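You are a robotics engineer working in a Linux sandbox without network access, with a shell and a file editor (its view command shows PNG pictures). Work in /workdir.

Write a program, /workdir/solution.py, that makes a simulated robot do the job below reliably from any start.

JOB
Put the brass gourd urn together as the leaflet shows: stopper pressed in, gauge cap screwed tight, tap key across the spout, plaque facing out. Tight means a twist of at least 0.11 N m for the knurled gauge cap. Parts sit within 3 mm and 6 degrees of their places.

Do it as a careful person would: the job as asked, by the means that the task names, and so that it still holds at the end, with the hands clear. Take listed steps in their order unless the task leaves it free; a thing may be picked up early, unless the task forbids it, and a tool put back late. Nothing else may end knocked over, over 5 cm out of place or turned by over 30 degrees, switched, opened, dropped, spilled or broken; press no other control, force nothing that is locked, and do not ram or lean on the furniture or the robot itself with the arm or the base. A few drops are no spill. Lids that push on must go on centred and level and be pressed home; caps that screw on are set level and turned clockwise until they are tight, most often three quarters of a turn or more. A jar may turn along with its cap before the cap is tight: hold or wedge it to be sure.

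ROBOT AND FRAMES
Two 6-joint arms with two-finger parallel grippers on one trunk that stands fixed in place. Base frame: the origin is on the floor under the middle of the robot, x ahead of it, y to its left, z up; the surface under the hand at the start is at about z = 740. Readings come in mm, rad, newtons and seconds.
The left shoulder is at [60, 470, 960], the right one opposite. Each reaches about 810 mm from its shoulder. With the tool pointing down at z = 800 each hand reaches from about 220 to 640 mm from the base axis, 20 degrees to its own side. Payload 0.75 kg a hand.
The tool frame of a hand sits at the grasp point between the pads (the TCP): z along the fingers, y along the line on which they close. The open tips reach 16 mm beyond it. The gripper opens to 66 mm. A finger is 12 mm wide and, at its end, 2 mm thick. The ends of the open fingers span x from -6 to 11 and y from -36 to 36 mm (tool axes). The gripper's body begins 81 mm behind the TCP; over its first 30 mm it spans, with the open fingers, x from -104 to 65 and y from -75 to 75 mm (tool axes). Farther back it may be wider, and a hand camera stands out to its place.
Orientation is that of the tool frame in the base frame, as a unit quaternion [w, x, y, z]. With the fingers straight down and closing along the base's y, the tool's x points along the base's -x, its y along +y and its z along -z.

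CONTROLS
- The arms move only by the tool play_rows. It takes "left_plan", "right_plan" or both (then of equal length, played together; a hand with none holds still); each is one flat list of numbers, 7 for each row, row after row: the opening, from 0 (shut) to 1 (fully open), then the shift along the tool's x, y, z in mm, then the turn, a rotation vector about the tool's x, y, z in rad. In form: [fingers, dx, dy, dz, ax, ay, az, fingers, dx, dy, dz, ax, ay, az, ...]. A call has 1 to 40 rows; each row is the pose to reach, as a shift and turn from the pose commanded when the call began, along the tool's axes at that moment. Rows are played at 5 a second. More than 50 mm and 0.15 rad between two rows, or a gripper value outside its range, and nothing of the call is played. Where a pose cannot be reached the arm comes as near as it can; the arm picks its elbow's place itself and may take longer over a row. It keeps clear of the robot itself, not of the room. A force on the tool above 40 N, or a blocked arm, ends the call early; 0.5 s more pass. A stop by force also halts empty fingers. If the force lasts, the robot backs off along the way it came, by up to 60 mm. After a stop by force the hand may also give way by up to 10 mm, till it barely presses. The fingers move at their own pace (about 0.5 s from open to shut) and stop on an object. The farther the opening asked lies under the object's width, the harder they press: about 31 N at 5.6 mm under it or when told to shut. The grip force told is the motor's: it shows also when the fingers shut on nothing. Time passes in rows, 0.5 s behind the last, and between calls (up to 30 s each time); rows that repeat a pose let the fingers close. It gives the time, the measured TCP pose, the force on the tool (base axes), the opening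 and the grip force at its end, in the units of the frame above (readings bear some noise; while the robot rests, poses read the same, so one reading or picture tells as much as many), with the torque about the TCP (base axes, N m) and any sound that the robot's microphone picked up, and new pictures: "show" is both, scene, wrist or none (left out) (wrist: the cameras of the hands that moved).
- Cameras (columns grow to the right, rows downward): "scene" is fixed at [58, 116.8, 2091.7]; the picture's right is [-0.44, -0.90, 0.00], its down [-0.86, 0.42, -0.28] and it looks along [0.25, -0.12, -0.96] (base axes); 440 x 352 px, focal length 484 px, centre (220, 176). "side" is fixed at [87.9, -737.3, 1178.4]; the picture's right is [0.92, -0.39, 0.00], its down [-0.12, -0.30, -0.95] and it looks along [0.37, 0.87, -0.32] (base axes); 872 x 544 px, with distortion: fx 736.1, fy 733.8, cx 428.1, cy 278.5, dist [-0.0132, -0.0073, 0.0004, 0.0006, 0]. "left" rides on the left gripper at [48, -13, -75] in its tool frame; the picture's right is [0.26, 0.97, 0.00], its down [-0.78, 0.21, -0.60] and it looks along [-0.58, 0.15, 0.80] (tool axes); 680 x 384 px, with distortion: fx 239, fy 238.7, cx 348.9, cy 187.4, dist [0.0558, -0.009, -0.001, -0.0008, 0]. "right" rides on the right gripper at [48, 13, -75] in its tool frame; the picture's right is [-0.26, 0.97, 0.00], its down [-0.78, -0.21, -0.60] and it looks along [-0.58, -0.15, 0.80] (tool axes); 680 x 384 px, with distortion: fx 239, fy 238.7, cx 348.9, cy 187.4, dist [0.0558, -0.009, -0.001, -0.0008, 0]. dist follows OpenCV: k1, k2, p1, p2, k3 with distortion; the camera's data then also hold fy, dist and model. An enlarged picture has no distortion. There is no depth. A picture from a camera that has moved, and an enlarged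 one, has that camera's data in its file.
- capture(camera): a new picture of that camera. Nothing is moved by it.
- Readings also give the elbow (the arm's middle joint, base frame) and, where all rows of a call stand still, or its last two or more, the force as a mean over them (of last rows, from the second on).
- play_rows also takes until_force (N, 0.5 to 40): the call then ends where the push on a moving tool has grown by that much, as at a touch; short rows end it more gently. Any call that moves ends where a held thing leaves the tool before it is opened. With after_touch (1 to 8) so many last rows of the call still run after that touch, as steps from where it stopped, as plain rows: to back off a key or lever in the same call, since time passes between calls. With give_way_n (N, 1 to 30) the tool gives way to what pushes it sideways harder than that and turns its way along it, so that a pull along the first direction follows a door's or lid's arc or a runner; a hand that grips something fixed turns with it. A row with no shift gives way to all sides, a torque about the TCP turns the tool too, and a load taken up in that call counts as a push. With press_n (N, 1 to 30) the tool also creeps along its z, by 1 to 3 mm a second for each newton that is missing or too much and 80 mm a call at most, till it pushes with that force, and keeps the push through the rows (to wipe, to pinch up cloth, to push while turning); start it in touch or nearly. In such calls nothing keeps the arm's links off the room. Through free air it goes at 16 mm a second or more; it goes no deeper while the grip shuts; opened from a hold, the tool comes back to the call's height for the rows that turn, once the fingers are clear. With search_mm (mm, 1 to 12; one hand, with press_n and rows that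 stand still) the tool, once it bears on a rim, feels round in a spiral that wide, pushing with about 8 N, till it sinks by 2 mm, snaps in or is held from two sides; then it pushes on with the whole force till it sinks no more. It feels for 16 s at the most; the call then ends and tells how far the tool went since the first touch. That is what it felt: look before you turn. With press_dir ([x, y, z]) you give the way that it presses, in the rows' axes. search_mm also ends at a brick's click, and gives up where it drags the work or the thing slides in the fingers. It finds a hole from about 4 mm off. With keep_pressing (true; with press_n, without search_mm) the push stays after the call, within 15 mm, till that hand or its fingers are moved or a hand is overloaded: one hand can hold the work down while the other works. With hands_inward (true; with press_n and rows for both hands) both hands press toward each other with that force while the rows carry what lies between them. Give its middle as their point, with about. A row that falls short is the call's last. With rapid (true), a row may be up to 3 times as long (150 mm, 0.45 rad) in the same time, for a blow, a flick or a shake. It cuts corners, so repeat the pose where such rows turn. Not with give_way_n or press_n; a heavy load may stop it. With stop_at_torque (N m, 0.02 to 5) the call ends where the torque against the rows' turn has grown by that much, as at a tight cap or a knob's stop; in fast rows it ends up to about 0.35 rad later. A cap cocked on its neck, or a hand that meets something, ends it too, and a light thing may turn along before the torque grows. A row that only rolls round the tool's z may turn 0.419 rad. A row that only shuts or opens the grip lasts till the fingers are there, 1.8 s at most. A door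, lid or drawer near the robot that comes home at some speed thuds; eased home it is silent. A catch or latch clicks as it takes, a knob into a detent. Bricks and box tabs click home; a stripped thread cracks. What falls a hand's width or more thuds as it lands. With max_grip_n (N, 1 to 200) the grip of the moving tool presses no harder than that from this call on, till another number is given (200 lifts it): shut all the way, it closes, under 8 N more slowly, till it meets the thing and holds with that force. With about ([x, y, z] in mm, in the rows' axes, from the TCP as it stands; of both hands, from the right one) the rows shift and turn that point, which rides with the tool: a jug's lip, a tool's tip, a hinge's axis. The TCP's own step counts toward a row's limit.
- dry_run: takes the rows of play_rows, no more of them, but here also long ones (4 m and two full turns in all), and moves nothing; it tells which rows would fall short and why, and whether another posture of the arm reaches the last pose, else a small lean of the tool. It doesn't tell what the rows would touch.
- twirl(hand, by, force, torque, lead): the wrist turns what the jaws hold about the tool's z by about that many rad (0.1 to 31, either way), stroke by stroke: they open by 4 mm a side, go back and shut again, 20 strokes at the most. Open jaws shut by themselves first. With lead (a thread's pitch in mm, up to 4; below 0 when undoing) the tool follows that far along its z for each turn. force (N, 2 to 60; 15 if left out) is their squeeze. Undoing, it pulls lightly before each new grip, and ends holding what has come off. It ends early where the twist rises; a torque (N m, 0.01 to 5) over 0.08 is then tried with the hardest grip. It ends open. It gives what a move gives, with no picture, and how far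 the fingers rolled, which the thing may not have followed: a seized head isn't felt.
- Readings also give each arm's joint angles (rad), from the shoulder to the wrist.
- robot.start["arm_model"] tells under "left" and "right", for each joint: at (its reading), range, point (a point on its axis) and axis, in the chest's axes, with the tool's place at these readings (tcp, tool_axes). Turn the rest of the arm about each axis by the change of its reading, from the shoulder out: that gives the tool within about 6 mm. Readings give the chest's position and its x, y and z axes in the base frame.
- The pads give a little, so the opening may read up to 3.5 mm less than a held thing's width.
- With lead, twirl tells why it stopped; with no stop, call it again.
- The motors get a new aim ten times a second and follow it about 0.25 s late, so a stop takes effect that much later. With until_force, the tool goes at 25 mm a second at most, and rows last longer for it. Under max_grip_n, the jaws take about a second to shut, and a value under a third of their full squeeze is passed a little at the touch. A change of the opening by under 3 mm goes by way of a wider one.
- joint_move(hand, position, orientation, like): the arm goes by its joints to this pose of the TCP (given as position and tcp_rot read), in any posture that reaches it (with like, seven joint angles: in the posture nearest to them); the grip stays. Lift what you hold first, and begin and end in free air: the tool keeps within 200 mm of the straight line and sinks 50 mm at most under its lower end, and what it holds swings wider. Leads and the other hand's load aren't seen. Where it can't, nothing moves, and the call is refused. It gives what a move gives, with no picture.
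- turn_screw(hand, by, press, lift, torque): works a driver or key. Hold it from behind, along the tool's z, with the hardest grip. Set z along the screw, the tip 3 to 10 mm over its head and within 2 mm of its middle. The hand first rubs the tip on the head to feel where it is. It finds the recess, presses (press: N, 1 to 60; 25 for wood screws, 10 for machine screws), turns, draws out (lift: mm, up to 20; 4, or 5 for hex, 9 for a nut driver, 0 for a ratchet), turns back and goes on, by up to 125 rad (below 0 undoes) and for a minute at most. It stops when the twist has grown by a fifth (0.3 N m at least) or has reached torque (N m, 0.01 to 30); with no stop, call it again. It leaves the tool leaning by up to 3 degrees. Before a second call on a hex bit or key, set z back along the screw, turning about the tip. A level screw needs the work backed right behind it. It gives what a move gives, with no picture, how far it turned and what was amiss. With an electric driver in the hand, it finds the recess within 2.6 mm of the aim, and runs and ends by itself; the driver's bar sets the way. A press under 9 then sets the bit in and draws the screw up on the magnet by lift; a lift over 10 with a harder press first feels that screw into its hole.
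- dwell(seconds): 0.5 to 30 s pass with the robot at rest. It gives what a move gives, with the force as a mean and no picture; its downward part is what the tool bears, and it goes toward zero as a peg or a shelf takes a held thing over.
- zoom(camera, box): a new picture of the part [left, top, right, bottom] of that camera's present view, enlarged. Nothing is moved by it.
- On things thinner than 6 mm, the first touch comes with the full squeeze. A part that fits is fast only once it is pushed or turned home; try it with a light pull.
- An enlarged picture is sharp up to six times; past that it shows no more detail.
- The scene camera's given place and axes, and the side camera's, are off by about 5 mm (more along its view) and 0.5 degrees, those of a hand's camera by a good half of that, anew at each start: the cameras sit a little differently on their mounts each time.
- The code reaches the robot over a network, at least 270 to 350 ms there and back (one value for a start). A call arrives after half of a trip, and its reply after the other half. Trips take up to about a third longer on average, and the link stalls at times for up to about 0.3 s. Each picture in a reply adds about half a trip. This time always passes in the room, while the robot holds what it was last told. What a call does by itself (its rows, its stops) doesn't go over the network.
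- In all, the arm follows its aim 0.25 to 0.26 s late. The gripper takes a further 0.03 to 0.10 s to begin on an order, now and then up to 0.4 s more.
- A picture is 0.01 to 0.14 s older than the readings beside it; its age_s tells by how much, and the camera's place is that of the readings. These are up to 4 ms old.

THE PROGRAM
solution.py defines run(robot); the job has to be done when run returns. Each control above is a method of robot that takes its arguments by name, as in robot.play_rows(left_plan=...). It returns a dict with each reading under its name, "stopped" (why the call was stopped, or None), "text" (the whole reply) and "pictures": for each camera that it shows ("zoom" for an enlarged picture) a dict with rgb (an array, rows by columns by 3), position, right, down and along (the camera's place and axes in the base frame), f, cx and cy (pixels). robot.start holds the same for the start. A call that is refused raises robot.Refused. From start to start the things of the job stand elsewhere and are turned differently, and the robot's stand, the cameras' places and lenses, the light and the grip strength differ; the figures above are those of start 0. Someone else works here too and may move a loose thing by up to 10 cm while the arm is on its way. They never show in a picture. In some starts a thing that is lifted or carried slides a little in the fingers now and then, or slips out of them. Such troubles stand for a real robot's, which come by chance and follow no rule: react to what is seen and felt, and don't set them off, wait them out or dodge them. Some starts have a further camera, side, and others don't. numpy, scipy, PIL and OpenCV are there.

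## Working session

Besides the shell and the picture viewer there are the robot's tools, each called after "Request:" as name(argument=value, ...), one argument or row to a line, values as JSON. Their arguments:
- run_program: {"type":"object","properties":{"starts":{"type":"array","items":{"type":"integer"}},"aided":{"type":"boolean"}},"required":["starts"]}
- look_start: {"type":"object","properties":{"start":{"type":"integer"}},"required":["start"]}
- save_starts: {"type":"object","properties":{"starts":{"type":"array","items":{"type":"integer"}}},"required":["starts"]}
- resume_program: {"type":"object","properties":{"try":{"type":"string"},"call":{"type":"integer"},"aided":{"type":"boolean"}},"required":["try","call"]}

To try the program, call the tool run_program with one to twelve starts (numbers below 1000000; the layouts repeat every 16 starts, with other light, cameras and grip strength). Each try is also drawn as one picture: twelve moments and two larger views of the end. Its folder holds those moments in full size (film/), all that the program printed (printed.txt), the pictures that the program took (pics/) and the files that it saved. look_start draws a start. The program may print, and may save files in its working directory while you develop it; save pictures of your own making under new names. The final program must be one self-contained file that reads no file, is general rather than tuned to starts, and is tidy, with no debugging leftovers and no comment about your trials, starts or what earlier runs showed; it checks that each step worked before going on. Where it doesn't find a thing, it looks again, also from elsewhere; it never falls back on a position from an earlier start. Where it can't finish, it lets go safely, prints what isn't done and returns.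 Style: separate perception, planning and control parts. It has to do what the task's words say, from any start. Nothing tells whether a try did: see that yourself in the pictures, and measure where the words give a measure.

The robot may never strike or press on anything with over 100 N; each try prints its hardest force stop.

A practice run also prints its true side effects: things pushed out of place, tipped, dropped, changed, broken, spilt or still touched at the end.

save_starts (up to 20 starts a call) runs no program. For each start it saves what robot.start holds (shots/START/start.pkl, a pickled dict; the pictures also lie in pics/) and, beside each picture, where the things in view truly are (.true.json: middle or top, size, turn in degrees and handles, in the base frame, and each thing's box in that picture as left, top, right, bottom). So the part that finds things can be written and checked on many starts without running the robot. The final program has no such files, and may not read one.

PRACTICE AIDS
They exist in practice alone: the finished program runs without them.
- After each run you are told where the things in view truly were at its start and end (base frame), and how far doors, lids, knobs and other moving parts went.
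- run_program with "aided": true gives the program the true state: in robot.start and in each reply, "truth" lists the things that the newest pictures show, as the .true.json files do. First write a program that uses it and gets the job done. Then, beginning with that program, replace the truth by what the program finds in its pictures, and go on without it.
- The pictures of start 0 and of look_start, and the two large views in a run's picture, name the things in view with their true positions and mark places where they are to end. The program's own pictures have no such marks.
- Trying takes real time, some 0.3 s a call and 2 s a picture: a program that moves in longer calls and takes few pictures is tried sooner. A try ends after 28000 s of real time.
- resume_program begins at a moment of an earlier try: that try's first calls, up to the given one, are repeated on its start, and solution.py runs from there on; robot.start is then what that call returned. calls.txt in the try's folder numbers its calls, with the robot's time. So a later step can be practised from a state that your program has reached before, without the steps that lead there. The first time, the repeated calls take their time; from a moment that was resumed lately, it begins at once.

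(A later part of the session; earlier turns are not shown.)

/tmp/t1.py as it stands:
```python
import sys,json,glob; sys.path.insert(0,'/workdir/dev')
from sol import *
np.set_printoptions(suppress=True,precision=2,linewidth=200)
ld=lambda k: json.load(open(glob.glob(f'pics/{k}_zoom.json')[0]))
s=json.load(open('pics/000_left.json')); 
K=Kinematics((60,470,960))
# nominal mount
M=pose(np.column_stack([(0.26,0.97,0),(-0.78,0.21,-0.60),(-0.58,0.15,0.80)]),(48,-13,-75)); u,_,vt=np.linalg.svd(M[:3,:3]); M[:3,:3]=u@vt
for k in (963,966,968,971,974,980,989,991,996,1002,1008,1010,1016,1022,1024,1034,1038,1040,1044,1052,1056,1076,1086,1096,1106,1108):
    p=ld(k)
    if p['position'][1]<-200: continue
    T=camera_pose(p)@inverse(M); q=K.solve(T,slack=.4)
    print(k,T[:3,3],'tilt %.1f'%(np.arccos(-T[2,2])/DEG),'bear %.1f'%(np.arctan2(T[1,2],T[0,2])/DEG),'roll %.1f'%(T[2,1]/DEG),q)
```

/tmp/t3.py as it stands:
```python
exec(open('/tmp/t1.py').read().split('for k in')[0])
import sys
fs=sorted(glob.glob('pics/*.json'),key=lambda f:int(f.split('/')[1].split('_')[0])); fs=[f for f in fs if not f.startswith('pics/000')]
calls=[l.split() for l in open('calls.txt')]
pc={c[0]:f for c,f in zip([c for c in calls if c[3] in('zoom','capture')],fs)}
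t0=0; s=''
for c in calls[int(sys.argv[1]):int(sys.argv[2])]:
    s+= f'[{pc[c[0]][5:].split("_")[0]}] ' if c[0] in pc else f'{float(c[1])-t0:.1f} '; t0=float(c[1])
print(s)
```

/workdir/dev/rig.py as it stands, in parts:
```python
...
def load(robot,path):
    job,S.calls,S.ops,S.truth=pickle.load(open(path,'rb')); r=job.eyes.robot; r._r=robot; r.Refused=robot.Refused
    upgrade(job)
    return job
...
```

```bash
cd /workdir; cat src/g_planning.py
```

```text
# ======================================================================
# Planning: holds, strokes and routes that the arms reach and that touch nothing
# ======================================================================

TILTS = np.array([28, 32, 23, 38, 16, 45, 8, 49, 53, 0, 58, 63]) * DEG
ALL_TILTS = np.append(TILTS, np.array([70, 80, 90, 100, 110, 120, 128, 135, 142, 152, 165, 180]) * DEG)
WORKABLE, EASY = 0.35, 0.6      # qualities of a hold


def rest_pose(hand):
    """Out of the way and of the scene camera's sight, with the hand's camera facing the work."""
    return tool_pose((285, 430 * hand.side, 1030), -62 * DEG * hand.side, 34 * DEG)


def ease(hand, q):
    """From 1 down to 0 as the joints near their limits, the straight wrist or the stretched elbow."""
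    if q is None:
        return 0.0
    return min(np.min((q - LOW_LIMIT) / (0.3, 0.3, 0.75, 0.3, 0.3, 0.3)),
               np.min((HIGH_LIMIT - q + hand.errors[:6]) / (0.25, 0.1, 0.25, 0.25, 0.25, 0.25)), 1)


def merit_of(tilt):
    """At a slight tilt the hand's camera sees a held part best."""
    return 1 - min(abs(tilt - 28 * DEG), 50 * DEG) * 0.5


@lru_cache(maxsize=None)
def ways_in(leans, grip):
    """The poses, relative to its seat, in which a part is as good as in the seat itself."""
    return np.array([spin(bearing - grip.bearings[0]) @ pose(rot_x(tilt))
                     for tilt in leans for bearing in grip.bearings])


@lru_cache(maxsize=None)
def grasps_of(grip, tilt):
    return np.array([tool_pose((0, 0, grip.height), bearing, tilt) for bearing in grip.bearings])


def deeper(part):
    return replace(part, grips=tuple(replace(grip, height=grip.height - part.depth) for grip in part.grips))


def loose(part):
    """The part as one that is only to be moved about on the table."""
    return replace(part, grips=deeper(part).grips + part.low_grips, mouths=(Mouth(25),), leans=(0.0,), exact=False)


def off_table(T):
    """The tool's pose, raised a little if its fingertips would be in the table."""
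    tips = T[2, 3] + 16 * T[2, 2] + min(-1.6 * T[2, 0], 8.5 * T[2, 0]) - 10 * abs(T[2, 1])
    return raised(T, min(TABLE_Z + 1.5 - tips, 9)) if tips < TABLE_Z + 1.5 else T


class Body:
    """A gripper, and what it holds, as points in the tool's axes; each point needs some room round it."""

    def __init__(self, hand, opening, load=()):
        pieces = hand.pieces(opening) + [(FINGERTIPS[side], shift(0, side * opening / 2, 0)) for side in (1, -1)]
        pieces += load
        self.points = np.vstack([apply(T, shape.cloud) for shape, T in pieces])
        self.padding = 0.025 * np.linalg.norm(self.points - PAD, axis=1)
        self.dip = 4.5 * (self.points[:, 2] > 4)        # the fingertips may come close to the table


@lru_cache(maxsize=None)
def bare_hand(hand, opening):
    return Body(hand, opening)


@lru_cache(maxsize=None)
def fits_round(hand, name, grip, tilt):
    """Whether the gripper, so tilted, meets the part with its pads alone."""
    points = apply(tool_pose((0, 0, grip.height), grip.bearings[0], tilt), bare_hand(hand, grip.width + 3).points)
    return tilt <= TILTS.max() or SHAPES[name].distance(points, 2).min() > 0


class Room:
    """What a hand has to keep clear of, with the things at the given poses."""

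    def __init__(self, eyes, hand, poses, without=()):
        if "dome" in without and eyes.things["stopper"].on(eyes.things["dome"]):
            without = [*without, "stopper"]     # it goes along
        self.bodies = [(SHAPES[name], T, 0) for name, T in poses.items() if name not in without]
        if "urn" in poses:      # a missing part may be perched on its seat
            self.bodies += [(SHAPES[name], poses["urn"] @ part.seat, 30) for name, part in PARTS.items()
                            if name not in poses]
        for other in eyes.hands.values():
            if other is not hand:
                T = rest_pose(other)
                self.bodies += [(shape, T @ place, 15) for shape, place in other.pieces()]
        self.centres = np.array([apply(T, shape.centre) for shape, T, _ in self.bodies])
        self.radii = np.array([shape.radius + extra for shape, _, extra in self.bodies])
        self.clutter = cKDTree(eyes.clutter[:, :2]) if len(eyes.clutter) else None

    def clearance(self, body, T, cap):
        """How far the body, with the tool at T, stays from everything; `cap` at the most."""
        points = apply(T, body.points)
        low, high, reach = points.min(0), points.max(0), cap + 6
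        off_platform = np.maximum(points[:, 0] - PLATFORM_X, points[:, 2] - PLATFORM_Z)
        gaps = np.minimum(points[:, 2] + body.dip - TABLE_Z, off_platform)
        apart = np.linalg.norm(self.centres - np.clip(self.centres, low, high), axis=1) - self.radii
        for number in np.flatnonzero(apart < reach):
            shape, place, extra = self.bodies[number]
            gaps = np.minimum(gaps, shape.distance(apply(inverse(place), points), reach + extra) - extra)
        above = points[:, 2] - TABLE_Z - 20
        near = above < reach
        if self.clutter and near.any():
            beside = self.clutter.query(points[near, :2], distance_upper_bound=reach + 5)[0] - 5
            gaps[near] = np.minimum(gaps[near], np.maximum(beside, above[near]))
        return min((gaps - body.padding).min(), cap)


@dataclass(frozen=True)
class Hold:
    quality: float
    hand: Hand = None
    grip: Grip = None
    grasp: np.ndarray = None    # the tool in the part's axes
    turn: float = 0.0           # for a stroke: how far the hand swings round the part's axis


class Planner:
    def __init__(self, eyes):
        self.eyes = eyes
        self.whim, self.chance = 0.0, np.random.default_rng(0)      # after setbacks, choices are varied

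    def poses(self):
        return {thing.name: thing.pose for thing in self.eyes.known()}

    def setting(self, hand):
        """The room for the hand as things are, and the hand with what it holds."""
        load = [(self.eyes.laden(hand.held), hand.held.local)] if hand.held else []
        return Room(self.eyes, hand, self.poses(), [hand.held.name] if load else ()), Body(hand, hand.opening, load)

    # ---------------------------------------------------------------- holds

    @staticmethod
    def reach(hand, T, rise):
        """How easily the arm goes straight up and down between T and `rise` above it."""
        low = hand.kinematics.solve(T)
        high = None if low is None else hand.kinematics.solve(raised(T, rise))
        if high is None or np.abs(high - low).max() > 0.012 * rise + 0.3:
            return 0.0
        halfway = hand.kinematics.solve(raised(T, rise / 2))
        return max(min(ease(hand, low), ease(hand, high) + 0.15, ease(hand, halfway)), 0.0)

    @staticmethod
    def leeway(room, body, T, rise):
        """How freely the gripper goes straight up and down there, from 1 down to 0."""
        least = 1.0
        for height in (0, 8, 20, 35, 55, 80, 110):
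            if height < rise and least > 0:
                least = min(least, room.clearance(body, raised(T, height), 5) / 5)
        return least

    def best_of(self, hand, room, body, tools, rise, floor, exact=True):
        """The quality and number of the best of the tool poses, if it beats `floor`. The first wins a tie.
        Work that need not be `exact` suffers less from an awkward posture."""
        reach = (1 - (tools[:, 2, 1] / 0.36) ** 2).clip(0) * (tools[:, 2, 2] < -0.4)     # jaws level, from above
        for number in np.flatnonzero(reach):
            reach[number] = min(reach[number], self.reach(hand, off_table(tools[number]), rise))
        reach = reach ** (1 if exact else 0.5) - 1e-6 * np.arange(len(tools))
        reach *= 1 - self.whim * self.chance.random(len(tools))
        best = floor, None
        for number in np.argsort(-reach):
            if reach[number] <= best[0]:
                break
            leeway = self.leeway(room, body, off_table(tools[number]), rise)
            worth = min(reach[number], 0.1 * reach[number] + 0.9 * leeway)
            best = max(best, (worth, number), key=lambda entry: entry[0])
        return best

    def transfer(self, part, source, target, poses, floor=0.1):
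        """The best hold for taking the part from `source` to `target` among things at the `poses`, if above `floor`."""
        best, rise = Hold(floor), part.mouths[0].height + 12
        tilts = TILTS if upright(source) or upright(target) else ALL_TILTS
        for hand in self.eyes.hands.values():
            room = Room(self.eyes, hand, poses, [part.name])
            for grip, tilt in itertools.product(part.grips, tilts):
                merit = merit_of(tilt) - self.whim * self.chance.random()
                if merit <= best.quality or not fits_round(hand, part.name, grip, tilt):
                    continue
                body, floor, grasps = bare_hand(hand, grip.opening), best.quality / merit, grasps_of(grip, tilt)
                ends = [(target @ ways_in(part.leans, grip) @ grasps[0], rise, part.exact),
                        (source @ grasps, 40, False)]
                found = {}
                for end in (0, 1) if upright(source) else (1, 0):       # the one that is less likely to work first
                    tools, height, exact = ends[end]
                    found[end] = self.best_of(hand, room, body, tools, height, floor, exact)
                    if found[end][1] is None:
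                        break
                else:
                    (put, _), (take, way) = found[0], found[1]
                    best = Hold(merit * min(put, take), hand, grip, inverse(source) @ off_table(source @ grasps[way]))
        return best if best.hand else Hold(0.0)

    def hold_to_fit(self, part):
        """The hold for taking the part straight to its seat; a deep one, unless that is much more awkward."""
        poses = self.poses()
        task = poses[part.name], poses["urn"] @ part.seat, poses
        usual = self.transfer(part, *task)
        deep = self.transfer(deeper(part), *task, floor=max(0.75 * usual.quality, 0.1))
        return replace(deep, quality=usual.quality) if deep.hand else usual

    def way_in(self, hand, part, grip, target):
        """The pose, relative to `target`, in which the held part is best put there."""
        ways, held = ways_in(part.leans, grip), inverse(self.eyes.things[part.name].local)
        room, tools = Room(self.eyes, hand, self.poses(), [part.name]), target @ ways @ held
        best = self.best_of(hand, room, bare_hand(hand, grip.opening), tools, part.mouths[0].height + 12, 0.03)[1]
        return None if best is None else ways[best]

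    def stroke(self, poses):
        """The hold with which a hand turns the cap farthest clockwise, by a third of a turn at the most."""
        best, grip, step = Hold(0.0), PARTS["cap"].grips[0], -10 * DEG
        bearings = np.arange(36) * step - heading(poses["cap"])
        for hand in self.eyes.hands.values():
            room, body = Room(self.eyes, hand, poses, ["cap"]), bare_hand(hand, grip.opening)
            for tilt in TILTS[[0, 3, 4, 5]]:
                grasps = [tool_pose((0, 0, grip.height), bearing, tilt) for bearing in bearings]
                worth = np.array([self.reach(hand, poses["cap"] @ G, 25) for G in grasps])
                for k in np.flatnonzero(worth > WORKABLE):
                    worth[k] = min(worth[k], self.leeway(room, body, poses["cap"] @ grasps[k], 25))
                for first, count in itertools.product(range(36), range(1, 13)):
                    least = np.roll(worth, -first)[:count + 1].min()
                    if least > WORKABLE and count * (1 + 0.3 * least) / 10 > best.quality:
                        best = Hold(count * (1 + 0.3 * least) / 10, hand, grip, grasps[first], count * step)
        return best

    # ---------------------------------------------------------------- free places

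    def stations(self, name, tilt):
        """Poses on the table, at that tilt, with room all round and away from its edges; the roomiest first."""
        shape, places = SHAPES[name], table_grid(20, (260, 600, -260, 280))
        edges = ConvexHull(self.eyes.ground).equations
        others = [apply(T, SHAPES[other].cloud) for other, T in self.poses().items() if other != name]
        others = cKDTree(np.vstack(others + [self.eyes.clutter])[:, :2])
        rest, found = shape.resting(tilt) if tilt else np.eye(4), []
        turns = [0.0] if shape.round and tilt % 180 == 0 else np.arange(8) * np.pi / 4
        for turn in turns:
            outline = apply(spin(turn) @ rest, shape.cloud)[:, :2]
            points = places[:, None, :2] + outline[ConvexHull(outline).vertices]
            inward = -(points @ edges[:, :2].T + edges[:, 2]).max(2)
            room = np.minimum(others.query(points)[0], inward + 25).min(1) - 10
            found += [(room[k], pose(rot_z(turn), places[k]) @ rest)
                      for k in distinct_best(np.maximum(room, 0) ** 0.25, places, 55, 12 if len(turns) == 1 else 6)]
        return [T for _, T in sorted(found, key=lambda entry: -entry[0])]

    def handiness(self, part, T, tilts, exact=False):
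        """How well the part can be taken or left at T: one quality for each grip, hand and tilt."""
        table, rise = [], part.mouths[0].height + 12
        rooms = {hand: Room(self.eyes, hand, self.poses(), [part.name]) for hand in self.eyes.hands.values()}
        for grip, (hand, room), tilt in itertools.product(part.grips, rooms.items(), tilts):
            tools = T @ ways_in(part.leans, grip) @ grasps_of(grip, tilt)[0]
            worth, way = self.best_of(hand, room, bare_hand(hand, grip.opening), tools, rise, 0.15, exact)
            table.append(merit_of(tilt) * worth * (way is not None and fits_round(hand, part.name, grip, tilt)))
        return np.array(table)

    def detour(self, part):
        """For a part that cannot go straight to its seat: the quality of a way by the table, a hold for now,
        and the pose to set it down in. A part that has to be turned over takes several such steps."""
        poses, moved = self.poses(), loose(part)
        source = poses[part.name]
        rests, tilts = (part.rests[:1], TILTS) if upright(source) else (part.rests[:3], ALL_TILTS)
        stations = [T for rest in rests for T in self.stations(part.name, rest)]
        if not stations:
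            return 0.0, Hold(0.0), None
        tables = np.array([self.handiness(moved, T, tilts) for T in stations])
        seat = self.handiness(part, poses["urn"] @ part.seat, tilts, exact=True)
        links = np.array([np.minimum(table, tables).max(1) for table in tables])
        onward = np.minimum(tables[:, :len(seat)], seat).max(1)
        for _ in range(3):
            onward = np.maximum(onward, 0.8 * np.minimum(links, onward).max(1))
        first = np.minimum(tables, self.handiness(moved, source, tilts)).max(1)
        worth = np.minimum(first, onward) * (1 - self.whim * self.chance.random(len(first)))
        best = np.argmax(worth + 0.1 * onward * (worth > 0) - 0.02 * np.arange(len(worth)) / len(worth))
        hold = self.transfer(moved, source, stations[best], poses)
        return min(onward[best], hold.quality), hold, stations[best]

    # ---------------------------------------------------------------- routes

    def vantages(self, point, distance):
        """Hands and their poses for looking at the point from side after side."""
        sides = ((0, 30), (35, 45), (-35, 15), (35, 15), (-35, 45), (70, 20), (-70, 20), (0, 0))
        for (turn, tilt), hand in itertools.product(sides, self.eyes.hands.values()):
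            toward = point - hand.kinematics.shoulder
            T = self.vantage(hand, point, np.arctan2(toward[1], toward[0]) + turn * DEG, tilt * DEG, distance)
            if T is not None:
                yield hand, T

    def vantage(self, hand, point, bearing, tilt, distance):
        """A free pose from which the hand's camera sees the point clear of the fingers, or None."""
        room, body = self.setting(hand)
        for extra in (0, 40, 80, 120):
            T = tool_pose((0, 0, 0), bearing, tilt)
            camera = T @ hand.camera.local
            T = shift(*point - apply(camera, (distance + extra) * unit((-0.08, -0.33, 1)))) @ T
            back = inverse(T @ hand.camera.local)
            if (ease(hand, hand.kinematics.solve(T)) > 0.3 and room.clearance(body, T, 30) >= 30
                    and uncovered(apply(back, point[None] - (25, 0, 0)), [(PLATFORM, back)]).all()):
                return T
        return None

    def is_clear(self, hand):
        """Whether the hand, with what it holds, is well away from everything."""
        room, body = self.setting(hand)
        return room.clearance(body, hand.pose, 10) >= 10

    def would_touch(self, hand, T):
        """Whether the gripper, shut on what it holds, would itself meet something on its short way to T."""
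        room, body = self.setting(hand)[0], bare_hand(hand, hand.grip.width)
        return any(room.clearance(body, between(hand.pose, T, part), 5) < -3 for part in (0.5, 1))

    def route(self, hand, goal):
        """Joint stations from where the hand is to the pose `goal`, or None."""
        (room, body), ends = self.setting(hand), (hand.pose, goal)
        floors = [min(room.clearance(body, T, 20), 20) - 1.5 for T in ends]
        last = hand.joints_for(goal, slack=0.12)
        if last is None:
            return None

        def clear(q, to, margin):
            some = body.points[::40]
            moved = np.linalg.norm(apply(hand.pose_at(to), some) - apply(hand.pose_at(q), some), axis=1).max()
            for part in np.linspace(0, 1, int(moved / 14) + 2)[1:]:
                T = hand.pose_at(q + part * (to - q))
                near_ends = [floor + 0.12 * np.linalg.norm((T - end)[:3, 3]) for floor, end in zip(floors, ends)]
                if room.clearance(body, T, margin) < min(margin, *near_ends):
                    return False
            return True

        def ladder(T, q, margin):
            """Ways up and back from one end of the route."""
            back = unit(np.append((hand.kinematics.shoulder - T[:3, 3])[:2], 0))
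            ways = [[q]]
            for lift, away in ((30, 0), (30, 0), (40, 0), (40, 0), (40, 20), (40, 20), (40, 20), (40, 20)):
                for draw in (away, 40):
                    above = shift(*(lift * UP + draw * back)) @ T
                    step = hand.joints_for(above, slack=0.05)
                    if step is not None and np.abs(step - ways[-1][-1]).max() < 1 and clear(ways[-1][-1], step, margin):
                        T = above
                        ways.append(ways[-1] + [step])
                        break
                else:
                    break
            return ways

        resting = hand.kinematics.solve(rest_pose(hand))
        high = hand.kinematics.solve(raised(rest_pose(hand), 130))
        for margin in (20, 9):
            if clear(hand.q, last, margin):
                return [last]
            ups, downs = ladder(hand.pose, hand.q, margin), ladder(goal, last, margin)
            pairs = sorted(itertools.product(ups, downs), key=lambda pair: len(pair[0]) + len(pair[1]))
            for up, down in pairs[1:]:
                if clear(up[-1], down[-1], margin):
                    return up[1:] + down[::-1]
            for via in (resting, high):
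                up, down = ([way for way in ways if clear(way[-1], via, margin)][:1] for ways in (ups, downs))
                if up and down:
                    return up[0][1:] + [via] + down[0][::-1]
        return None


class Towing(Planner):
    """Plans how to shift and turn the urn where the hands do not reach all that is to be done.
    Pulled by a fitting, the urn follows like a trailer whose axle lies behind its middle."""

    TRAIL, MOST_SHIFT = 52.0, 65.0
    CAP_DRAG = -11 * DEG        # the urn turns along as the cap comes tight
    TURNS = np.array([0, 15, -15, 30, -30, 45, -45, 60, -60, 75, -75, 90, -90]) * DEG

    def __init__(self, eyes):
        super().__init__(eyes)
        self.urn, self.home, self.hardest = eyes.things["urn"], None, None

    def poses_with(self, urn):
        """The poses of all things if the urn, with what is in it, stood so."""
        move = urn @ inverse(self.urn.pose)
        return {thing.name: move @ thing.pose if thing.on(self.urn) else thing.pose for thing in self.eyes.known()}

    def workability(self, urn, parts, floor):
        """How well the hardest of the parts can be fitted if the urn stands so; 0 if not above `floor`."""
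        least = 1.0
        for part in sorted(parts, key=lambda part: part is not self.hardest):
            earlier = parts[:parts.index(part)]
            T = urn @ spin(self.CAP_DRAG * (PARTS["cap"] in earlier))
            poses = {**self.poses_with(T), **{other.name: T @ other.seat for other in earlier}}
            source, seat = poses[part.name], T @ part.seat
            put = self.transfer(part, seat, seat, poses, floor).quality
            direct = put and self.transfer(part, source, seat, poses, floor).quality
            if put and direct < min(EASY, least):
                direct = max(direct, 0.8 * min(put, self.transfer(loose(part), source, source, poses, floor).quality))
            least = min(least, direct)
            if part.name == "cap" and least > floor:
                least = min(least, self.stroke({**poses, "cap": seat}).quality)
            if least <= floor:
                self.hardest = part
                return 0.0
        return least

    def moved(self, urn, crank, before, turn, after):
        """The urn's pose once the crank has drawn it outward, swung it round and drawn it again."""
        axle = spin(crank.bearing) @ shift(-self.TRAIL, 0, 0)
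        return urn @ axle @ shift(before, 0, 0) @ spin(turn) @ shift(after, 0, 0) @ inverse(axle)

    def path(self, urn, crank, *legs):
        stations, done = [urn], np.zeros(3)
        for leg, step in zip(np.diag(legs), (20, 7.5 * DEG, 20)):
            count = round(abs(leg.sum()) / step)
            stations += [self.moved(urn, crank, *done + leg * k / count) for k in range(1, count + 1)]
            done += leg
        return stations

    def crank_holds(self, urn, crank):
        """The holds that can be taken on the crank without touching a part in the urn, the best first."""
        poses, grip, holds = self.poses_with(urn), crank.grip, []
        for hand in self.eyes.hands.values():
            room, fitted = Room(self.eyes, hand, poses), Room(self.eyes, hand, poses, ["urn"])
            for tilt, bearing in itertools.product(np.array([28, 42, 15, 56]) * DEG, grip.bearings):
                grasp = spin(crank.bearing) @ tool_pose((crank.radius, 0, grip.height), bearing, tilt)
                worth = self.reach(hand, urn @ grasp, 60)
                if worth > WORKABLE and fitted.clearance(bare_hand(hand, grip.width), urn @ grasp, 3) >= 2:
                    worth = min(worth, self.leeway(room, bare_hand(hand, grip.opening), urn @ grasp, 60))
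                    if worth > WORKABLE:
                        holds.append(Hold(worth - 0.1 * self.chance.random(), hand, grip, grasp))
        return sorted(holds, key=lambda hold: -hold.quality)

    def hold_for(self, path, holds):
        """The first of the holds with which the urn can be taken along the path, touching nothing; or None."""
        holds = [hold for hold in holds if self.reach(hold.hand, path[-1] @ hold.grasp, 60) > 0.3
                 and all(ease(hold.hand, hold.hand.kinematics.solve(T @ hold.grasp)) > 0.3 for T in path)]
        if not holds:
            return None
        around_ = {thing.name: thing.pose for thing in self.eyes.known() if not thing.on(self.urn)}
        points = np.vstack([self.eyes.clutter] + [apply(T, SHAPES[name].cloud) for name, T in around_.items()])
        points = points[np.linalg.norm((points - path[0][:3, 3])[:, :2], axis=1) < 260]
        needed = np.minimum(self.urn.shape.distance(apply(inverse(path[0]), points), 14), 14) - 1
        if any(np.any(self.urn.shape.distance(apply(inverse(T), points), 14) < needed) for T in path[::-1]):
            return None
        for hold in holds[:6]:
            room, body = Room(self.eyes, hold.hand, around_), bare_hand(hold.hand, hold.grip.opening)
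            if all(room.clearance(body, T @ hold.grasp, 10) >= 10 for T in path[1:]):
                return hold
        return None

    def plan(self, parts):
        """The hold and the urn's path for the first of the tows that make the parts easy to fit at the least effort.
        None if they can be fitted as it stands, or if no tow helps."""
        start = levelled(self.urn.pose)
        self.home = start[:3, 3] if self.home is None else self.home
        best, chosen = self.workability(start, parts, 0.1), None
        queue, visited, tickets = [], set(), itertools.count()
        farthest = max(self.MOST_SHIFT, np.linalg.norm(start[:3, 3] - self.home))

        def cell(T):
            return tuple(np.round(np.append((T - start)[:2, 3] / 35, wrap(heading(T) - heading(start)) / (15 * DEG))))

        def branch(urn, effort, first):
            visited.add(cell(urn))
            for crank in CRANKS:
                holds = self.crank_holds(urn, crank)
                for legs in itertools.product((0, 40, -40), self.TURNS, (0, 40, -40)) if holds else ():
                    end = self.moved(urn, crank, *legs)
                    away = np.linalg.norm(end[:3, 3] - self.home)
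                    if cell(end) not in visited and away < farthest:
                        more = effort + 120 + np.abs(legs) @ (0.7, 100, 0.7)
                        entry = more, cell(end), urn, crank, legs, holds, first
                        heapq.heappush(queue, (more + away, next(tickets), *entry))

        if best < WORKABLE:
            branch(start, 0, None)
        while queue and best < EASY - 0.003 * len(visited):      # the longer the search, the less it asks
            effort, place, urn, crank, legs, holds, first = heapq.heappop(queue)[2:]
            path = None if place in visited else self.path(urn, crank, *legs)
            hold = path and self.hold_for(path, holds)
            if hold:
                worth = self.workability(path[-1], parts, max(best + 0.06, 0.2))
                if worth:
                    best, chosen = worth, first or (hold, path)
                branch(path[-1], effort, first or (hold, path))
        return chosen
```

```bash
cd /workdir/runs/055_start321; sed -n '96,116p' calls.txt | cut -c1-260; ls; cat /workdir/src/h_control.py
```

```text
96 149.6 s zoom
97 151.9 s play_rows
98 155.2 s play_rows
99 155.5 s zoom
100 156.1 s zoom
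101 158.0 s play_rows
102 158.3 s zoom
103 160.6 s play_rows
104 160.8 s zoom
105 162.4 s play_rows
106 164.0 s play_rows
107 165.8 s play_rows
108 166.1 s zoom
109 166.8 s zoom
110 170.3 s play_rows
111 171.7 s dwell
112 173.4 s play_rows
113 174.8 s dwell
114 179.3 s play_rows
115 180.3 s joint_move
116 180.6 s capture
calls.txt
film
film.png
pics
printed.txt
solution.py
# ======================================================================
# Control: bringing a soft arm with joint friction to an exact pose
# ======================================================================


class Stopped(Exception):
    """The robot ended a move early."""


def quaternion(T):
    turn = rot_vector(T[:3, :3])
    angle = np.linalg.norm(turn)
    return [float(np.cos(angle / 2)), *map(float, np.sin(angle / 2) * unit(turn))]


class Arm:
    """Each joint rests anywhere within a friction band about its sagged aim. The band's middle
    and half-width are learned from every move, and the aims are set ahead by them."""

    SAG = np.array([0, 3.0, 2.5, 35, 15, 60]) * 1e-3        # rad per N m
    BAND = np.array([4.8, 12, 9, 2.5, 3, 4.7]) * 1e-3       # rad
    SCATTER = np.array([1.2, 1.8, 4, 1.8, 3, 2]) * 1e-3     # rad, of the place where a joint comes to rest
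    STIFFNESS = np.array([43, 265, 227, 10.4, 37, 10.4])    # N m per rad
    TOUCH = 3.0                                             # N
    BLOCKED = 7.0                                           # mm short of a goal: more than friction explains

    def __init__(self, robot, hand):
        self.robot, self.hand, self.kinematics = robot, hand, hand.kinematics
        self.aim = self.kinematics.tool(hand.q)
        self.jaw_aim = 1.0
        self.friction = np.column_stack([np.zeros(6), self.BAND])
        self.friction_cov = np.array([np.diag([4e-3, band / 4]) ** 2 for band in self.BAND])
        self.reply, self.heard = robot.start, ""

    def take(self, reply):
        self.reply = reply
        self.heard += reply.get("heard", "")
        self.hand.read(read_joints(reply, self.hand.name, self.kinematics))
        self.hand.opening = reply[self.hand.name + "_width"]

    def offset(self, q):
        return self.SAG * self.kinematics.weight_torques(q, self.hand.load) + self.friction[:, 0]

    def play(self, aims, **options):
        for first in range(0, len(aims), 40):
            batch, back = aims[first:first + 40], inverse(self.aim)
            plan = [float(x) for T in batch for x in (self.jaw_aim, *to_six(back @ T))]
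            self.take(self.robot.play_rows(**{self.hand.name + "_plan": plan}, **options))
            self.aim = batch[-1]
            if self.reply["stopped"]:
                self.aim = self.kinematics.tool(self.hand.q - self.offset(self.hand.q))
                raise Stopped(self.reply["stopped"])

    def drive(self, aims, touching=False, **options):
        """Plays the aims, with rows put in where a step is too long, and learns from a move in free air."""
        before, rows = self.hand.q, []
        for A, B in zip([self.aim] + aims, aims):
            step = to_six(inverse(A) @ B)
            count = int(max(np.linalg.norm(step[:3]) / 45, np.linalg.norm(step[3:]) / 0.14)) + 1
            rows += [between(A, B, k / count) for k in range(1, count)] + [B]
        self.play(rows, **options)
        if not touching:
            self.learn(before)

    def learn(self, before):
        q, aimed = self.hand.q, self.kinematics.solve(self.aim, slack=0.3)
        if aimed is None:
            return
        lag, moved = q - aimed - self.offset(q), q - before
        self.friction_cov[:, 0, 0] += (3e-4 + 1.5e-3 * min(np.abs(moved).max() / 0.2, 1)) ** 2
        for j, (cov, state) in enumerate(zip(self.friction_cov, self.friction)):
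            dragged = abs(lag[j]) > state[1]
            if dragged or 0.002 < abs(moved[j]) < 0.1:
                way = -np.sign(lag[j]) if dragged else np.sign(moved[j])
                row = np.array([1, -way])
                gain = cov @ row / (row @ cov @ row + self.SCATTER[j] ** 2)
                state += gain * (lag[j] + way * state[1])
                cov -= np.outer(gain, row @ cov)
        self.friction[:, 0] = np.clip(self.friction[:, 0], -0.016, 0.016)
        self.friction[:, 1] = np.clip(self.friction[:, 1], 0.5 * self.BAND, 1.5 * self.BAND)

    def reset_aim(self):
        """Makes the robot's own aim and the one kept here agree again. In free air only."""
        try:
            self.take(self.robot.joint_move(hand=self.hand.name, position=[float(x) for x in self.aim[:3, 3]],
                                            orientation=quaternion(self.aim)))
        except self.robot.Refused:
            pass

    def travel(self, stations, pace=1.0, force=np.zeros(3), **options):
        """Goes through the joint readings `stations`, straight in joint space, with a force (N) at the pads."""
        path = [self.hand.q]
        for goal in stations:
            start, steps = path[-1], np.linspace(0, 1, 6)
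            poses = [self.kinematics.tool(start + (goal - start) * s) for s in steps]
            moves = np.array([to_six(inverse(A) @ B) for A, B in zip(poses, poses[1:])])
            size = 5 * max(np.linalg.norm(moves[:, :3], axis=1).max() / 38,
                           np.linalg.norm(moves[:, 3:], axis=1).max() / 0.12, np.abs(goal - start).max() / 0.8)
            count = int(size / pace) + 1
            path += [start + (goal - start) * k / count for k in range(1, count + 1)]
        path.insert(-1, 0.25 * path[-2] + 0.75 * path[-1])
        aims, pull = [], np.zeros(6)
        for before, q in zip(path, path[1:]):
            pull = np.clip(pull + 3 * (q - before), -self.friction[:, 1], self.friction[:, 1])
            aims.append(self.kinematics.tool(q - self.offset(q) + pull + self.torques(PAD, force, q) / self.STIFFNESS))
        self.drive(aims + aims[-1:], **options)

    def slide(self, point, goal, step=5.0, touching=False, pushing=False):
        """Shifts the tool without a turn, so that `point` (tool's axes) goes straight to `goal`; tells whether it
        got most of the way. When `pushing`, it adds to the push that it already has."""
        before, q, aim, band = self.hand.q, self.hand.q, self.aim, self.friction[:, 1]
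        start, aims, push = apply(self.hand.pose, point), [], np.zeros(6)
        count = int(np.linalg.norm(goal - start) / step) + 2
        for k in range(1, count + 1):
            aimed = self.kinematics.solve(aim, slack=0.3)
            if aimed is None:
                break
            twists, here = self.kinematics.twists(q), apply(self.hand.pose_at(q), point)
            speeds = twists[:3] + np.cross(twists[3:].T, here).T
            per_shift = np.linalg.inv(self.kinematics.twists(aimed))[:, :3]
            lag, wanted, move = aimed + self.offset(q) - q, start + (goal - start) * k / count - here, np.zeros(3)
            if pushing and k == 1:
                push = lag - np.clip(lag, -band, band)
            for _ in range(200):
                pull = lag - push + per_shift @ move
                change = pull - np.clip(pull, -band, band)
                miss = wanted - speeds @ change
                if miss @ miss < 0.15 ** 2:
                    break
                move += 0.6 * miss
            q, aim = q + change, shift(*move) @ aim
            aims.append(aim)
        self.drive(aims, touching=True)
        went = (apply(self.hand.pose, point) - start) @ (goal - start) > 0.7 * np.sum((goal - start) ** 2)
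        if not touching or went and not pushing:
            self.learn(before)
        return went

    def sink(self, point, goal):
        """Slides down in short steps, until the point is at the goal or the tool is borne up."""
        stalls = 0
        for _ in range(int((apply(self.hand.pose, point) - goal)[2] / 9) + 4):
            height = (apply(self.hand.pose, point) - goal)[2]
            if height < 1.2 or stalls > 2 or stalls and self.borne(point) > self.TOUCH:
                break
            below = goal + (height - height / np.ceil(height / 9)) * UP
            stalls = 0 if self.slide(point, below, step=4, touching=True, pushing=stalls > 0) else stalls + 1

    def settle(self, point, goal, within=0.7, tries=7):
        """Slides until the point is at the goal, less exactly in height, or the tool seems blocked.
        Gives what is left of the way."""
        miss, stalls = goal - apply(self.hand.pose, point), 0
        for attempt in range(tries):
            slack = 1 + 0.1 * attempt
            if np.linalg.norm(miss[:2]) < within * slack and abs(miss[2]) < 1.5 * slack or stalls == 2:
                break
            went = self.slide(point, goal - 0.4 * np.clip(miss[2], -2.5, 2.5) * UP)
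            miss = goal - apply(self.hand.pose, point)
            stalls += not went and np.linalg.norm(miss) > self.BLOCKED
        return miss

    def torques(self, point, force, q):
        """What a force (N) at `point` comes to at the joints (N m)."""
        place = apply(self.kinematics.tool(q), point)
        return self.kinematics.twists(q).T @ np.append(force, np.cross(place, force)) / 1000

    def borne(self, point):
        """The upward force at `point`, by how far the joints give way beyond their friction."""
        q, aimed = self.hand.q, self.kinematics.solve(self.aim, slack=0.3)
        if aimed is None:
            return 0.0
        give = self.torques(point, UP, q) / self.STIFFNESS
        weights = give / (self.BAND ** 2 + self.SCATTER ** 2 + 4e-3 ** 2)
        return weights @ (q - aimed - self.offset(q) - np.sign(give) * self.friction[:, 1]) / (weights @ give)

    def bear(self, point, force, rows=6):
        """Goes over to bearing with the force (N) at `point` on what the tool touches."""
        q, band = self.hand.q, self.friction[:, 1]
        ahead = self.torques(point, force, q) / self.STIFFNESS
        aim = self.kinematics.tool(q - self.offset(q) + ahead + np.clip(ahead, -band, band))
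        self.drive([between(self.aim, aim, min(k / rows, 1)) for k in range(1, rows + 2)], touching=True)

    def haul(self, poses):
        """Takes the tool through the poses against a drag, pulling the harder the more it falls behind."""
        pull, last = 0.0, np.zeros(3)
        for A, B in zip(poses, poses[1:]):
            way, q = unit(apply(B, PAD) - apply(A, PAD)), self.hand.joints_for(B, slack=0.3)
            pull, last = pull if way @ last > 0.7 else 2.0, way
            for _ in range(5 if q is not None else 0):
                self.travel([q], 0.6, pull * way, touching=True)
                behind = (apply(B, PAD) - apply(self.hand.pose, PAD)) @ way
                give = 1000 * np.sum(self.torques(PAD, way, q) ** 2 / self.STIFFNESS)
                pull = np.clip(pull + 0.7 * behind / give, 0, 14)
                if behind < 8:
                    break
            else:
                break
        self.bear(PAD, np.zeros(3))

    def twist(self):
        """The torque (N m) about the upright with which a gripped thing resists a clockwise turn."""
        along = self.hand.pose[:3, 2]
        return np.dot(self.reply[self.hand.name + "_moment"], along) / along[2]

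    def wait(self):
        self.take(self.robot.dwell(seconds=0.6))

    def jaws(self, opening, force=200):
        self.jaw_aim = float(np.clip(opening / FULL_OPENING, 0, 1))
        self.play([self.aim] * 3, max_grip_n=force)
        return self.hand.opening
```

```bash
cd /workdir/runs/055_start321; python /tmp/t3.py 104 135 | head -40; ls film; cat /workdir/m.py; cat /workdir/dev/rig.py | head -150
```

```text
162.4 1.6 1.8 [131] [132] 3.5 1.4 1.7 1.4 4.5 1.0 [141] [142] [143] [144] [145] [146] [147] [148] [149] [150] [151] [152] [153] [154] [155] 9.1 [158] 5.4 1.0 6.3 
00_0s.png
01_102s.png
02_196s.png
03_490s.png
04_763s.png
05_1122s.png
06_1535s.png
07_1985s.png
08_2321s.png
09_2658s.png
10_2976s.png
11_3428s.png
# montage: python m.py cols RUN_START call...   or   python m.py cols files...
import sys,cv2,glob,numpy as np
cols=int(sys.argv[1]); a=sys.argv[2:]
if '/' not in a[0]:
    r,s=a[0].split('_'); a=[f'/workdir/runs/{int(r):03d}_start{s}/v{int(x):04d}.jpg' for x in a[1:]]
ims=[]; W=680 if cols<3 else 500
for f in a:
    i=cv2.imread(f)
    if i is None: print('missing',f); continue
    i=cv2.resize(i,(W,int(i.shape[0]*W/i.shape[1])),interpolation=cv2.INTER_AREA); cv2.putText(i,f.split('/')[-1],(4,14),0,.5,(0,255,255),1); ims.append(i)
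h=max(i.shape[0] for i in ims); ims=[np.pad(i,((0,h-i.shape[0]),(0,0),(0,0))) for i in ims]
while len(ims)%cols: ims.append(0*ims[0])
cv2.imwrite('/tmp/m.png',np.vstack([np.hstack(ims[k:k+cols]) for k in range(0,len(ims),cols)]))
# dev wrapper: logging, overlays, checkpoints, recording for replay
import sys; sys.path.insert(0,'/workdir/dev')
import sol
from sol import *
import dv, pickle, os, time, json, traceback, functools
np.set_printoptions(suppress=True,precision=1,linewidth=220)
OUT=open('log.txt','w',buffering=1) if '/runs/' in os.getcwd() else sys.stdout
class S: active=None; calls=0; depth=0; job=None; truth={}; t=0; views=0; ops=[]; inside=0; record=True; overlays=True; fresh={}
def log(*a): print(f'{S.calls:4d} '+' '*S.depth+' '.join(' '.join(map(str,a)).split()).replace('[ ','[').replace(' ]',']'),file=OUT)
class Rec:
    def __init__(s,r): s._r=r; s.start=r.start; s.Refused=r.Refused
    def __getattr__(s,n):
        if n.startswith('_'): raise AttributeError(n)
        def f(**k):
            S.calls+=1; r=getattr(s._r,n)(**k); S.t=r.get('t',S.t)
            if r.get('truth'):
                S.fresh={t['name'].split()[-1]:t for t in r['truth'] if 'gift' not in t['name']}; S.truth.update(S.fresh)
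            if n in('zoom','capture'):
                (key,p),=r['pictures'].items(); f=os.path.abspath(f'p{S.calls:04d}.png'); cv2.imwrite(f,p['rgb'],[cv2.IMWRITE_PNG_COMPRESSION,1])
                S.ops.append(('pic',S.calls,key,f,{a:b for a,b in p.items() if a!='rgb'},S.fresh if r.get('truth') else {}))
            if r.get('stopped'): log('STOPPED',r['stopped'])
            extra={k:v for k,v in r.items() if any(w in k for w in ('sound','short','heard'))}
            if extra: log('EXTRA',extra)
            return r
        return f
    def __getstate__(s): return dict(start={k:v for k,v in s.start.items()})
    def __setstate__(s,d): s.__dict__.update(d)
def six(T): v=to_six(T); return f'{v[:3]}{v[3:]/DEG}'
def flush():
    by={}
    for v,n,m in dv.LOG: by.setdefault(id(v),(v,[]))[1].append((n,m))
    for v,ms in by.values() if S.overlays else ():
        cv2.imwrite(f'{S.overlays if isinstance(S.overlays,str) else "."}/v{S.calls:04d}.jpg',dv.draw(v,ms)[...,::-1])
    txt=' '.join(f'{n}{m.support:.2f}'.replace('0.','.')+'!'*int(m.mishap.any()) if m else f'{n}-' for _,n,m in dv.LOG); dv.LOG.clear(); return txt
def wrapm(cls,name,after=None,quiet=False):
    f=getattr(cls,name)
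    @functools.wraps(f)
    def g(self,*a,**k):
        if not quiet: log(name,*[getattr(x,'name',None) or (f'{x.hand.name} q{x.quality:.2f} tilt{np.arccos(-x.grasp[2,2])/DEG:.0f} turn{x.turn/DEG:.0f}' if isinstance(x,Hold) and x.hand else f'{x:.2f}' if isinstance(x,float) else '') for x in a]); S.depth+=1
        try: r=f(self,*a,**k)
        except Exception as e:
            if not quiet and not getattr(e,'told',0): log('!!',repr(e)); e.told=1
            raise
        finally: S.depth-=not quiet
        if after: after(self,r,*a,**k)
        return r
    setattr(cls,name,g)
def enc(x):
    if isinstance(x,Thing): return ('T',x.name)
    if isinstance(x,Hand): return ('H',x.name)
    if isinstance(x,View): return ('V',)
    if isinstance(x,(list,tuple)) and (not x or isinstance(x[0],Thing)): return ('L',[t.name for t in x])
    return ('X',x)
def record(cls,name):
    raw=cls.__dict__[name]; static=isinstance(raw,staticmethod); f=getattr(cls,name)
    def g(self,*a,**k):
        if not S.inside and S.record: S.ops.append(('op',S.calls,name,enc(self) if cls is Hand else None,[enc(x) for x in a],{n:enc(x) for n,x in k.items()}))
        S.inside+=1
        try: return f(*a,**k) if static else f(self,*a,**k)
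        finally: S.inside-=1
    setattr(cls,name,g)
def true_centre(t):
    c=np.array(t['centre'],float)
    return c-rot_z(t['yaw']*DEG)@(6.5,-28.5,74) if t['name'].endswith('urn') else c
def error(E,t):
    """estimate minus truth, relative to the urn where near it"""
    if t.name not in S.fresh or 'urn' not in S.truth or t.name not in PARTS: return None
    c=apply(t.pose,(0,0,t.shape.high[2]/2)); u=E.things['urn'].pose[:3,3]
    return (c-u)-(true_centre(S.fresh[t.name])-true_centre(S.truth['urn'])) if np.linalg.norm((c-u)[:2])<125 else None
def rel(E,t):
    p=PARTS.get(t.name)
    if not p: return ''
    D=inverse(E.things['urn'].pose@p.seat)@t.pose; s=''
    if np.linalg.norm(D[:2,3])<25: s=f' seat{D[:3,3]}{np.round(to_six(D)[3:]/DEG if not t.shape.round else (D[:2,2]/DEG)).astype(int)}'
    if isinstance(t.parent,Hand): s+=f' in{np.round(apply(t.local,(0,0,t.parent.grip.height))-PAD).astype(int)} t{np.arctan2(-t.local[0,2],-t.local[2,2])/DEG:.0f}/{t.local[1,2]/DEG:.0f}'
    e=error(E,t)
    return s+('' if e is None else f' e{e}')
def after_look(E,r,hand,wanted=(),points=None,distant=False):
    b=getattr(S,'before',None); d=to_six(inverse(b)@hand.pose)
    log('look' if not wanted or hand is S.active else 'OTHER',flush(),f'dH{np.linalg.norm(d[:3]):.1f}',rel(E,wanted[0]) if wanted else '')
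def after_pic(E,r,hand,*a,**k): S.before=hand.pose.copy()
for n in('look','gripped','released','lost','mislaid','seat','wrung','from_above','check','find','note_clutter','housed','dangling'): record(Eyes,n)
record(Hand,'strain')
wrapm(Arm,'take',lambda A,r,*a: S.ops.append(('take',S.calls,A.hand.name,A.hand.q.copy(),A.hand.opening)),True)
wrapm(Eyes,'look',after_look,True); wrapm(Eyes,'from_hand',after_pic,True)
wrapm(Eyes,'find',lambda E,r,v,n,*a,**k: log('find',n,r,E.things[n].pose[:3,3],f'{heading(E.things[n].pose)/DEG:.0f}',' '.join(f'{m.support:.2f}' for _,_,m in dv.LOG[-5:] if m)) if not r or S.calls>40 else None,True)
wrapm(Eyes,'note_clutter',lambda *a: log('above',flush()) if S.calls>40 else flush(),True)
wrapm(Thing,'reframe',lambda t,r,T: log('plaque turned','round' if T[2,2]>0 else 'over'),True)
def after_weigh(E,r,view,thing,gs):
    best=gs[0].match; dv.LOG[:]=[x for x in dv.LOG if x[1]!=thing.name or x[2] is best]; flush(); t=S.truth.get(thing.name)
    log('weigh',' | '.join(f'{g.rating:.0f} s{g.match.support if g.match else 0:.2f} l{lean(g.pose)/DEG:.0f} h{np.arctan2(g.pose[1,2],g.pose[0,2])/DEG:.0f}' for g in gs[:4]),apply(gs[0].pose,thing.shape.centre),'true',t and (t['centre'],t['tilt']))
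wrapm(Eyes,'weigh',after_weigh,True)
wrapm(Planner,'detour',lambda P,r,p: log(f'detour {r[0]:.2f}',r[2] is not None and (r[2][:2,3],f'lean{lean(r[2])/DEG:.0f}')),True)
wrapm(Arm,'settle',lambda A,r,*a,**k: log('settle',r) if np.linalg.norm(r[:2])>1.2 or abs(r[2])>2.4 else None,True)
for n in ('pick','pinch','insert','release','set_aside','tow','press','screw_cap','free_hands','inspect','leave','survey','fetch','put_down','search','identify','regain','read_plaque','calibrate','review','find_askew','straighten'):
    if hasattr(Job,n) and n!='pinch': wrapm(Job,n)
_see=Job.see
def see(self,hand,*a,**k): S.active=hand; return _see(self,hand,*a,**k)
Job.see=see
wrapm(Job,'lower',lambda J,r,*a,**k: log(f'lowered {r:.1f}'),True)
_sink=Arm.sink
def sink(A,point,goal):
    tr=[]; f=lambda: tr.append(f'{(apply(A.hand.pose,point)-goal)[2]:.0f}:{A.borne(point):.1f}'); f()
    def slide(*a,**k): r=Arm.slide(A,*a,**k); f(); return r
    A.slide=slide
    try: _sink(A,point,goal)
    finally: del A.slide; log('sink',*tr)
Arm.sink=sink
wrapm(Job,'finish',lambda J,r,p: log('DONE',p.name,rel(J.eyes,J.things[p.name])) if p.name in J.done else None,True)
wrapm(Job,'wring',lambda J,r,h: log(f'wring {r[1]*100:.0f} {r[0]/DEG:.0f} h{J.height_of(PARTS["cap"]):.1f}',f'true{(S.truth["cap"]["yaw"]-S.truth["urn"]["yaw"])%360:.0f}' if 'cap' in S.truth else ''),True)
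wrapm(Job,'pinch',lambda J,r,t,h,*a: log('pinched',t.name,h.hand.opening) if abs(h.hand.opening-h.grip.width)>2.5 else None,True)
wrapm(Towing,'plan',lambda P,r,*a: r and log(f'tow plan turn {wrap(heading(r[1][-1])-heading(r[1][0]))/DEG:.0f} to',r[1][-1][:2,3],f'{heading(r[1][-1])/DEG:.0f}',r[0].grip.height),True)
_adv=Job.advance
def advance(self):
    pickle.dump((self,S.calls,S.ops,S.truth),open(f'state_{S.calls}.pkl','wb'))
    if S.calls>=S.stop or self.setbacks>=S.patience or S.until(self): log('dev stop'); raise KeyboardInterrupt
    try: return _adv(self)
    except Exception as e:
        if not getattr(e,'told',0): log('!!',repr(e))
        raise
Job.advance=advance
def load(robot,path):
    job,S.calls,S.ops,S.truth=pickle.load(open(path,'rb')); r=job.eyes.robot; r._r=robot; r.Refused=robot.Refused
    upgrade(job)
    return job
def upgrade(job):
    job.__dict__.setdefault('screwed',0.); job.__dict__.setdefault('reviewed',False)
    if 'stopper' in job.done and job.things['stopper'].parent is job.urn: job.things['stopper'].hand_to(job.things['dome'])
    for t in job.things.values():
        t.shape=SHAPES[t.name]; t.__dict__.setdefault('denials',0)
        if not hasattr(job,'misfits'): job.misfits=0; job.eyes.lettering=np.array([job.eyes.lettering,3.])
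        if not hasattr(t,'mishaps'): t.mishaps=[] if t.mishap is None else [(t.mishap,t.odds)]
def main(robot,state=None,stop=99999,patience=5,until=lambda job: False,before=None):
    job=load(robot,state) if state else Job(Rec(robot)); t=time.time(); S.stop,S.patience,S.until=stop,job.setbacks+patience,until
    if before: before(job)
    try: job.work()
    except KeyboardInterrupt: pass
    except Exception: traceback.print_exc(file=OUT); print(traceback.format_exc()[-120:])
    pickle.dump((job.eyes.robot.start,S.ops),open('ops.pkl','wb'))
    log('end',f'sim {S.t} real {time.time()-t:.0f} setbacks {job.setbacks} left',[p for p in PARTS if p not in job.done]); return job
```

```bash
cd /workdir/runs/055_start321; ls pics | grep -E '^(13[0-9]|14[01]|15[5-9])_.*png'; python - <<'E'
import json,glob
for n in (131,132):
    f=glob.glob(f'pics/{n}_*.json')[0]; m=json.load(open(f)); print(n,m['position'],m['along'])
E
cd /workdir; python m.py 2 $(ls runs/055_start321/pics/131_*.png runs/055_start321/pics/132_*.png runs/055_start321/pics/141_*.png runs/055_start321/film/00_0s.png)
```

```text
131_zoom.png
132_zoom.png
141_scene.png
155_zoom.png
158_zoom.png
131 [516.5, 183.9, 859.0] [0.8789, -0.1426, -0.4554]
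132 [232.6, -500.5, 1069.5] [0.5476, 0.7484, -0.3742]
```

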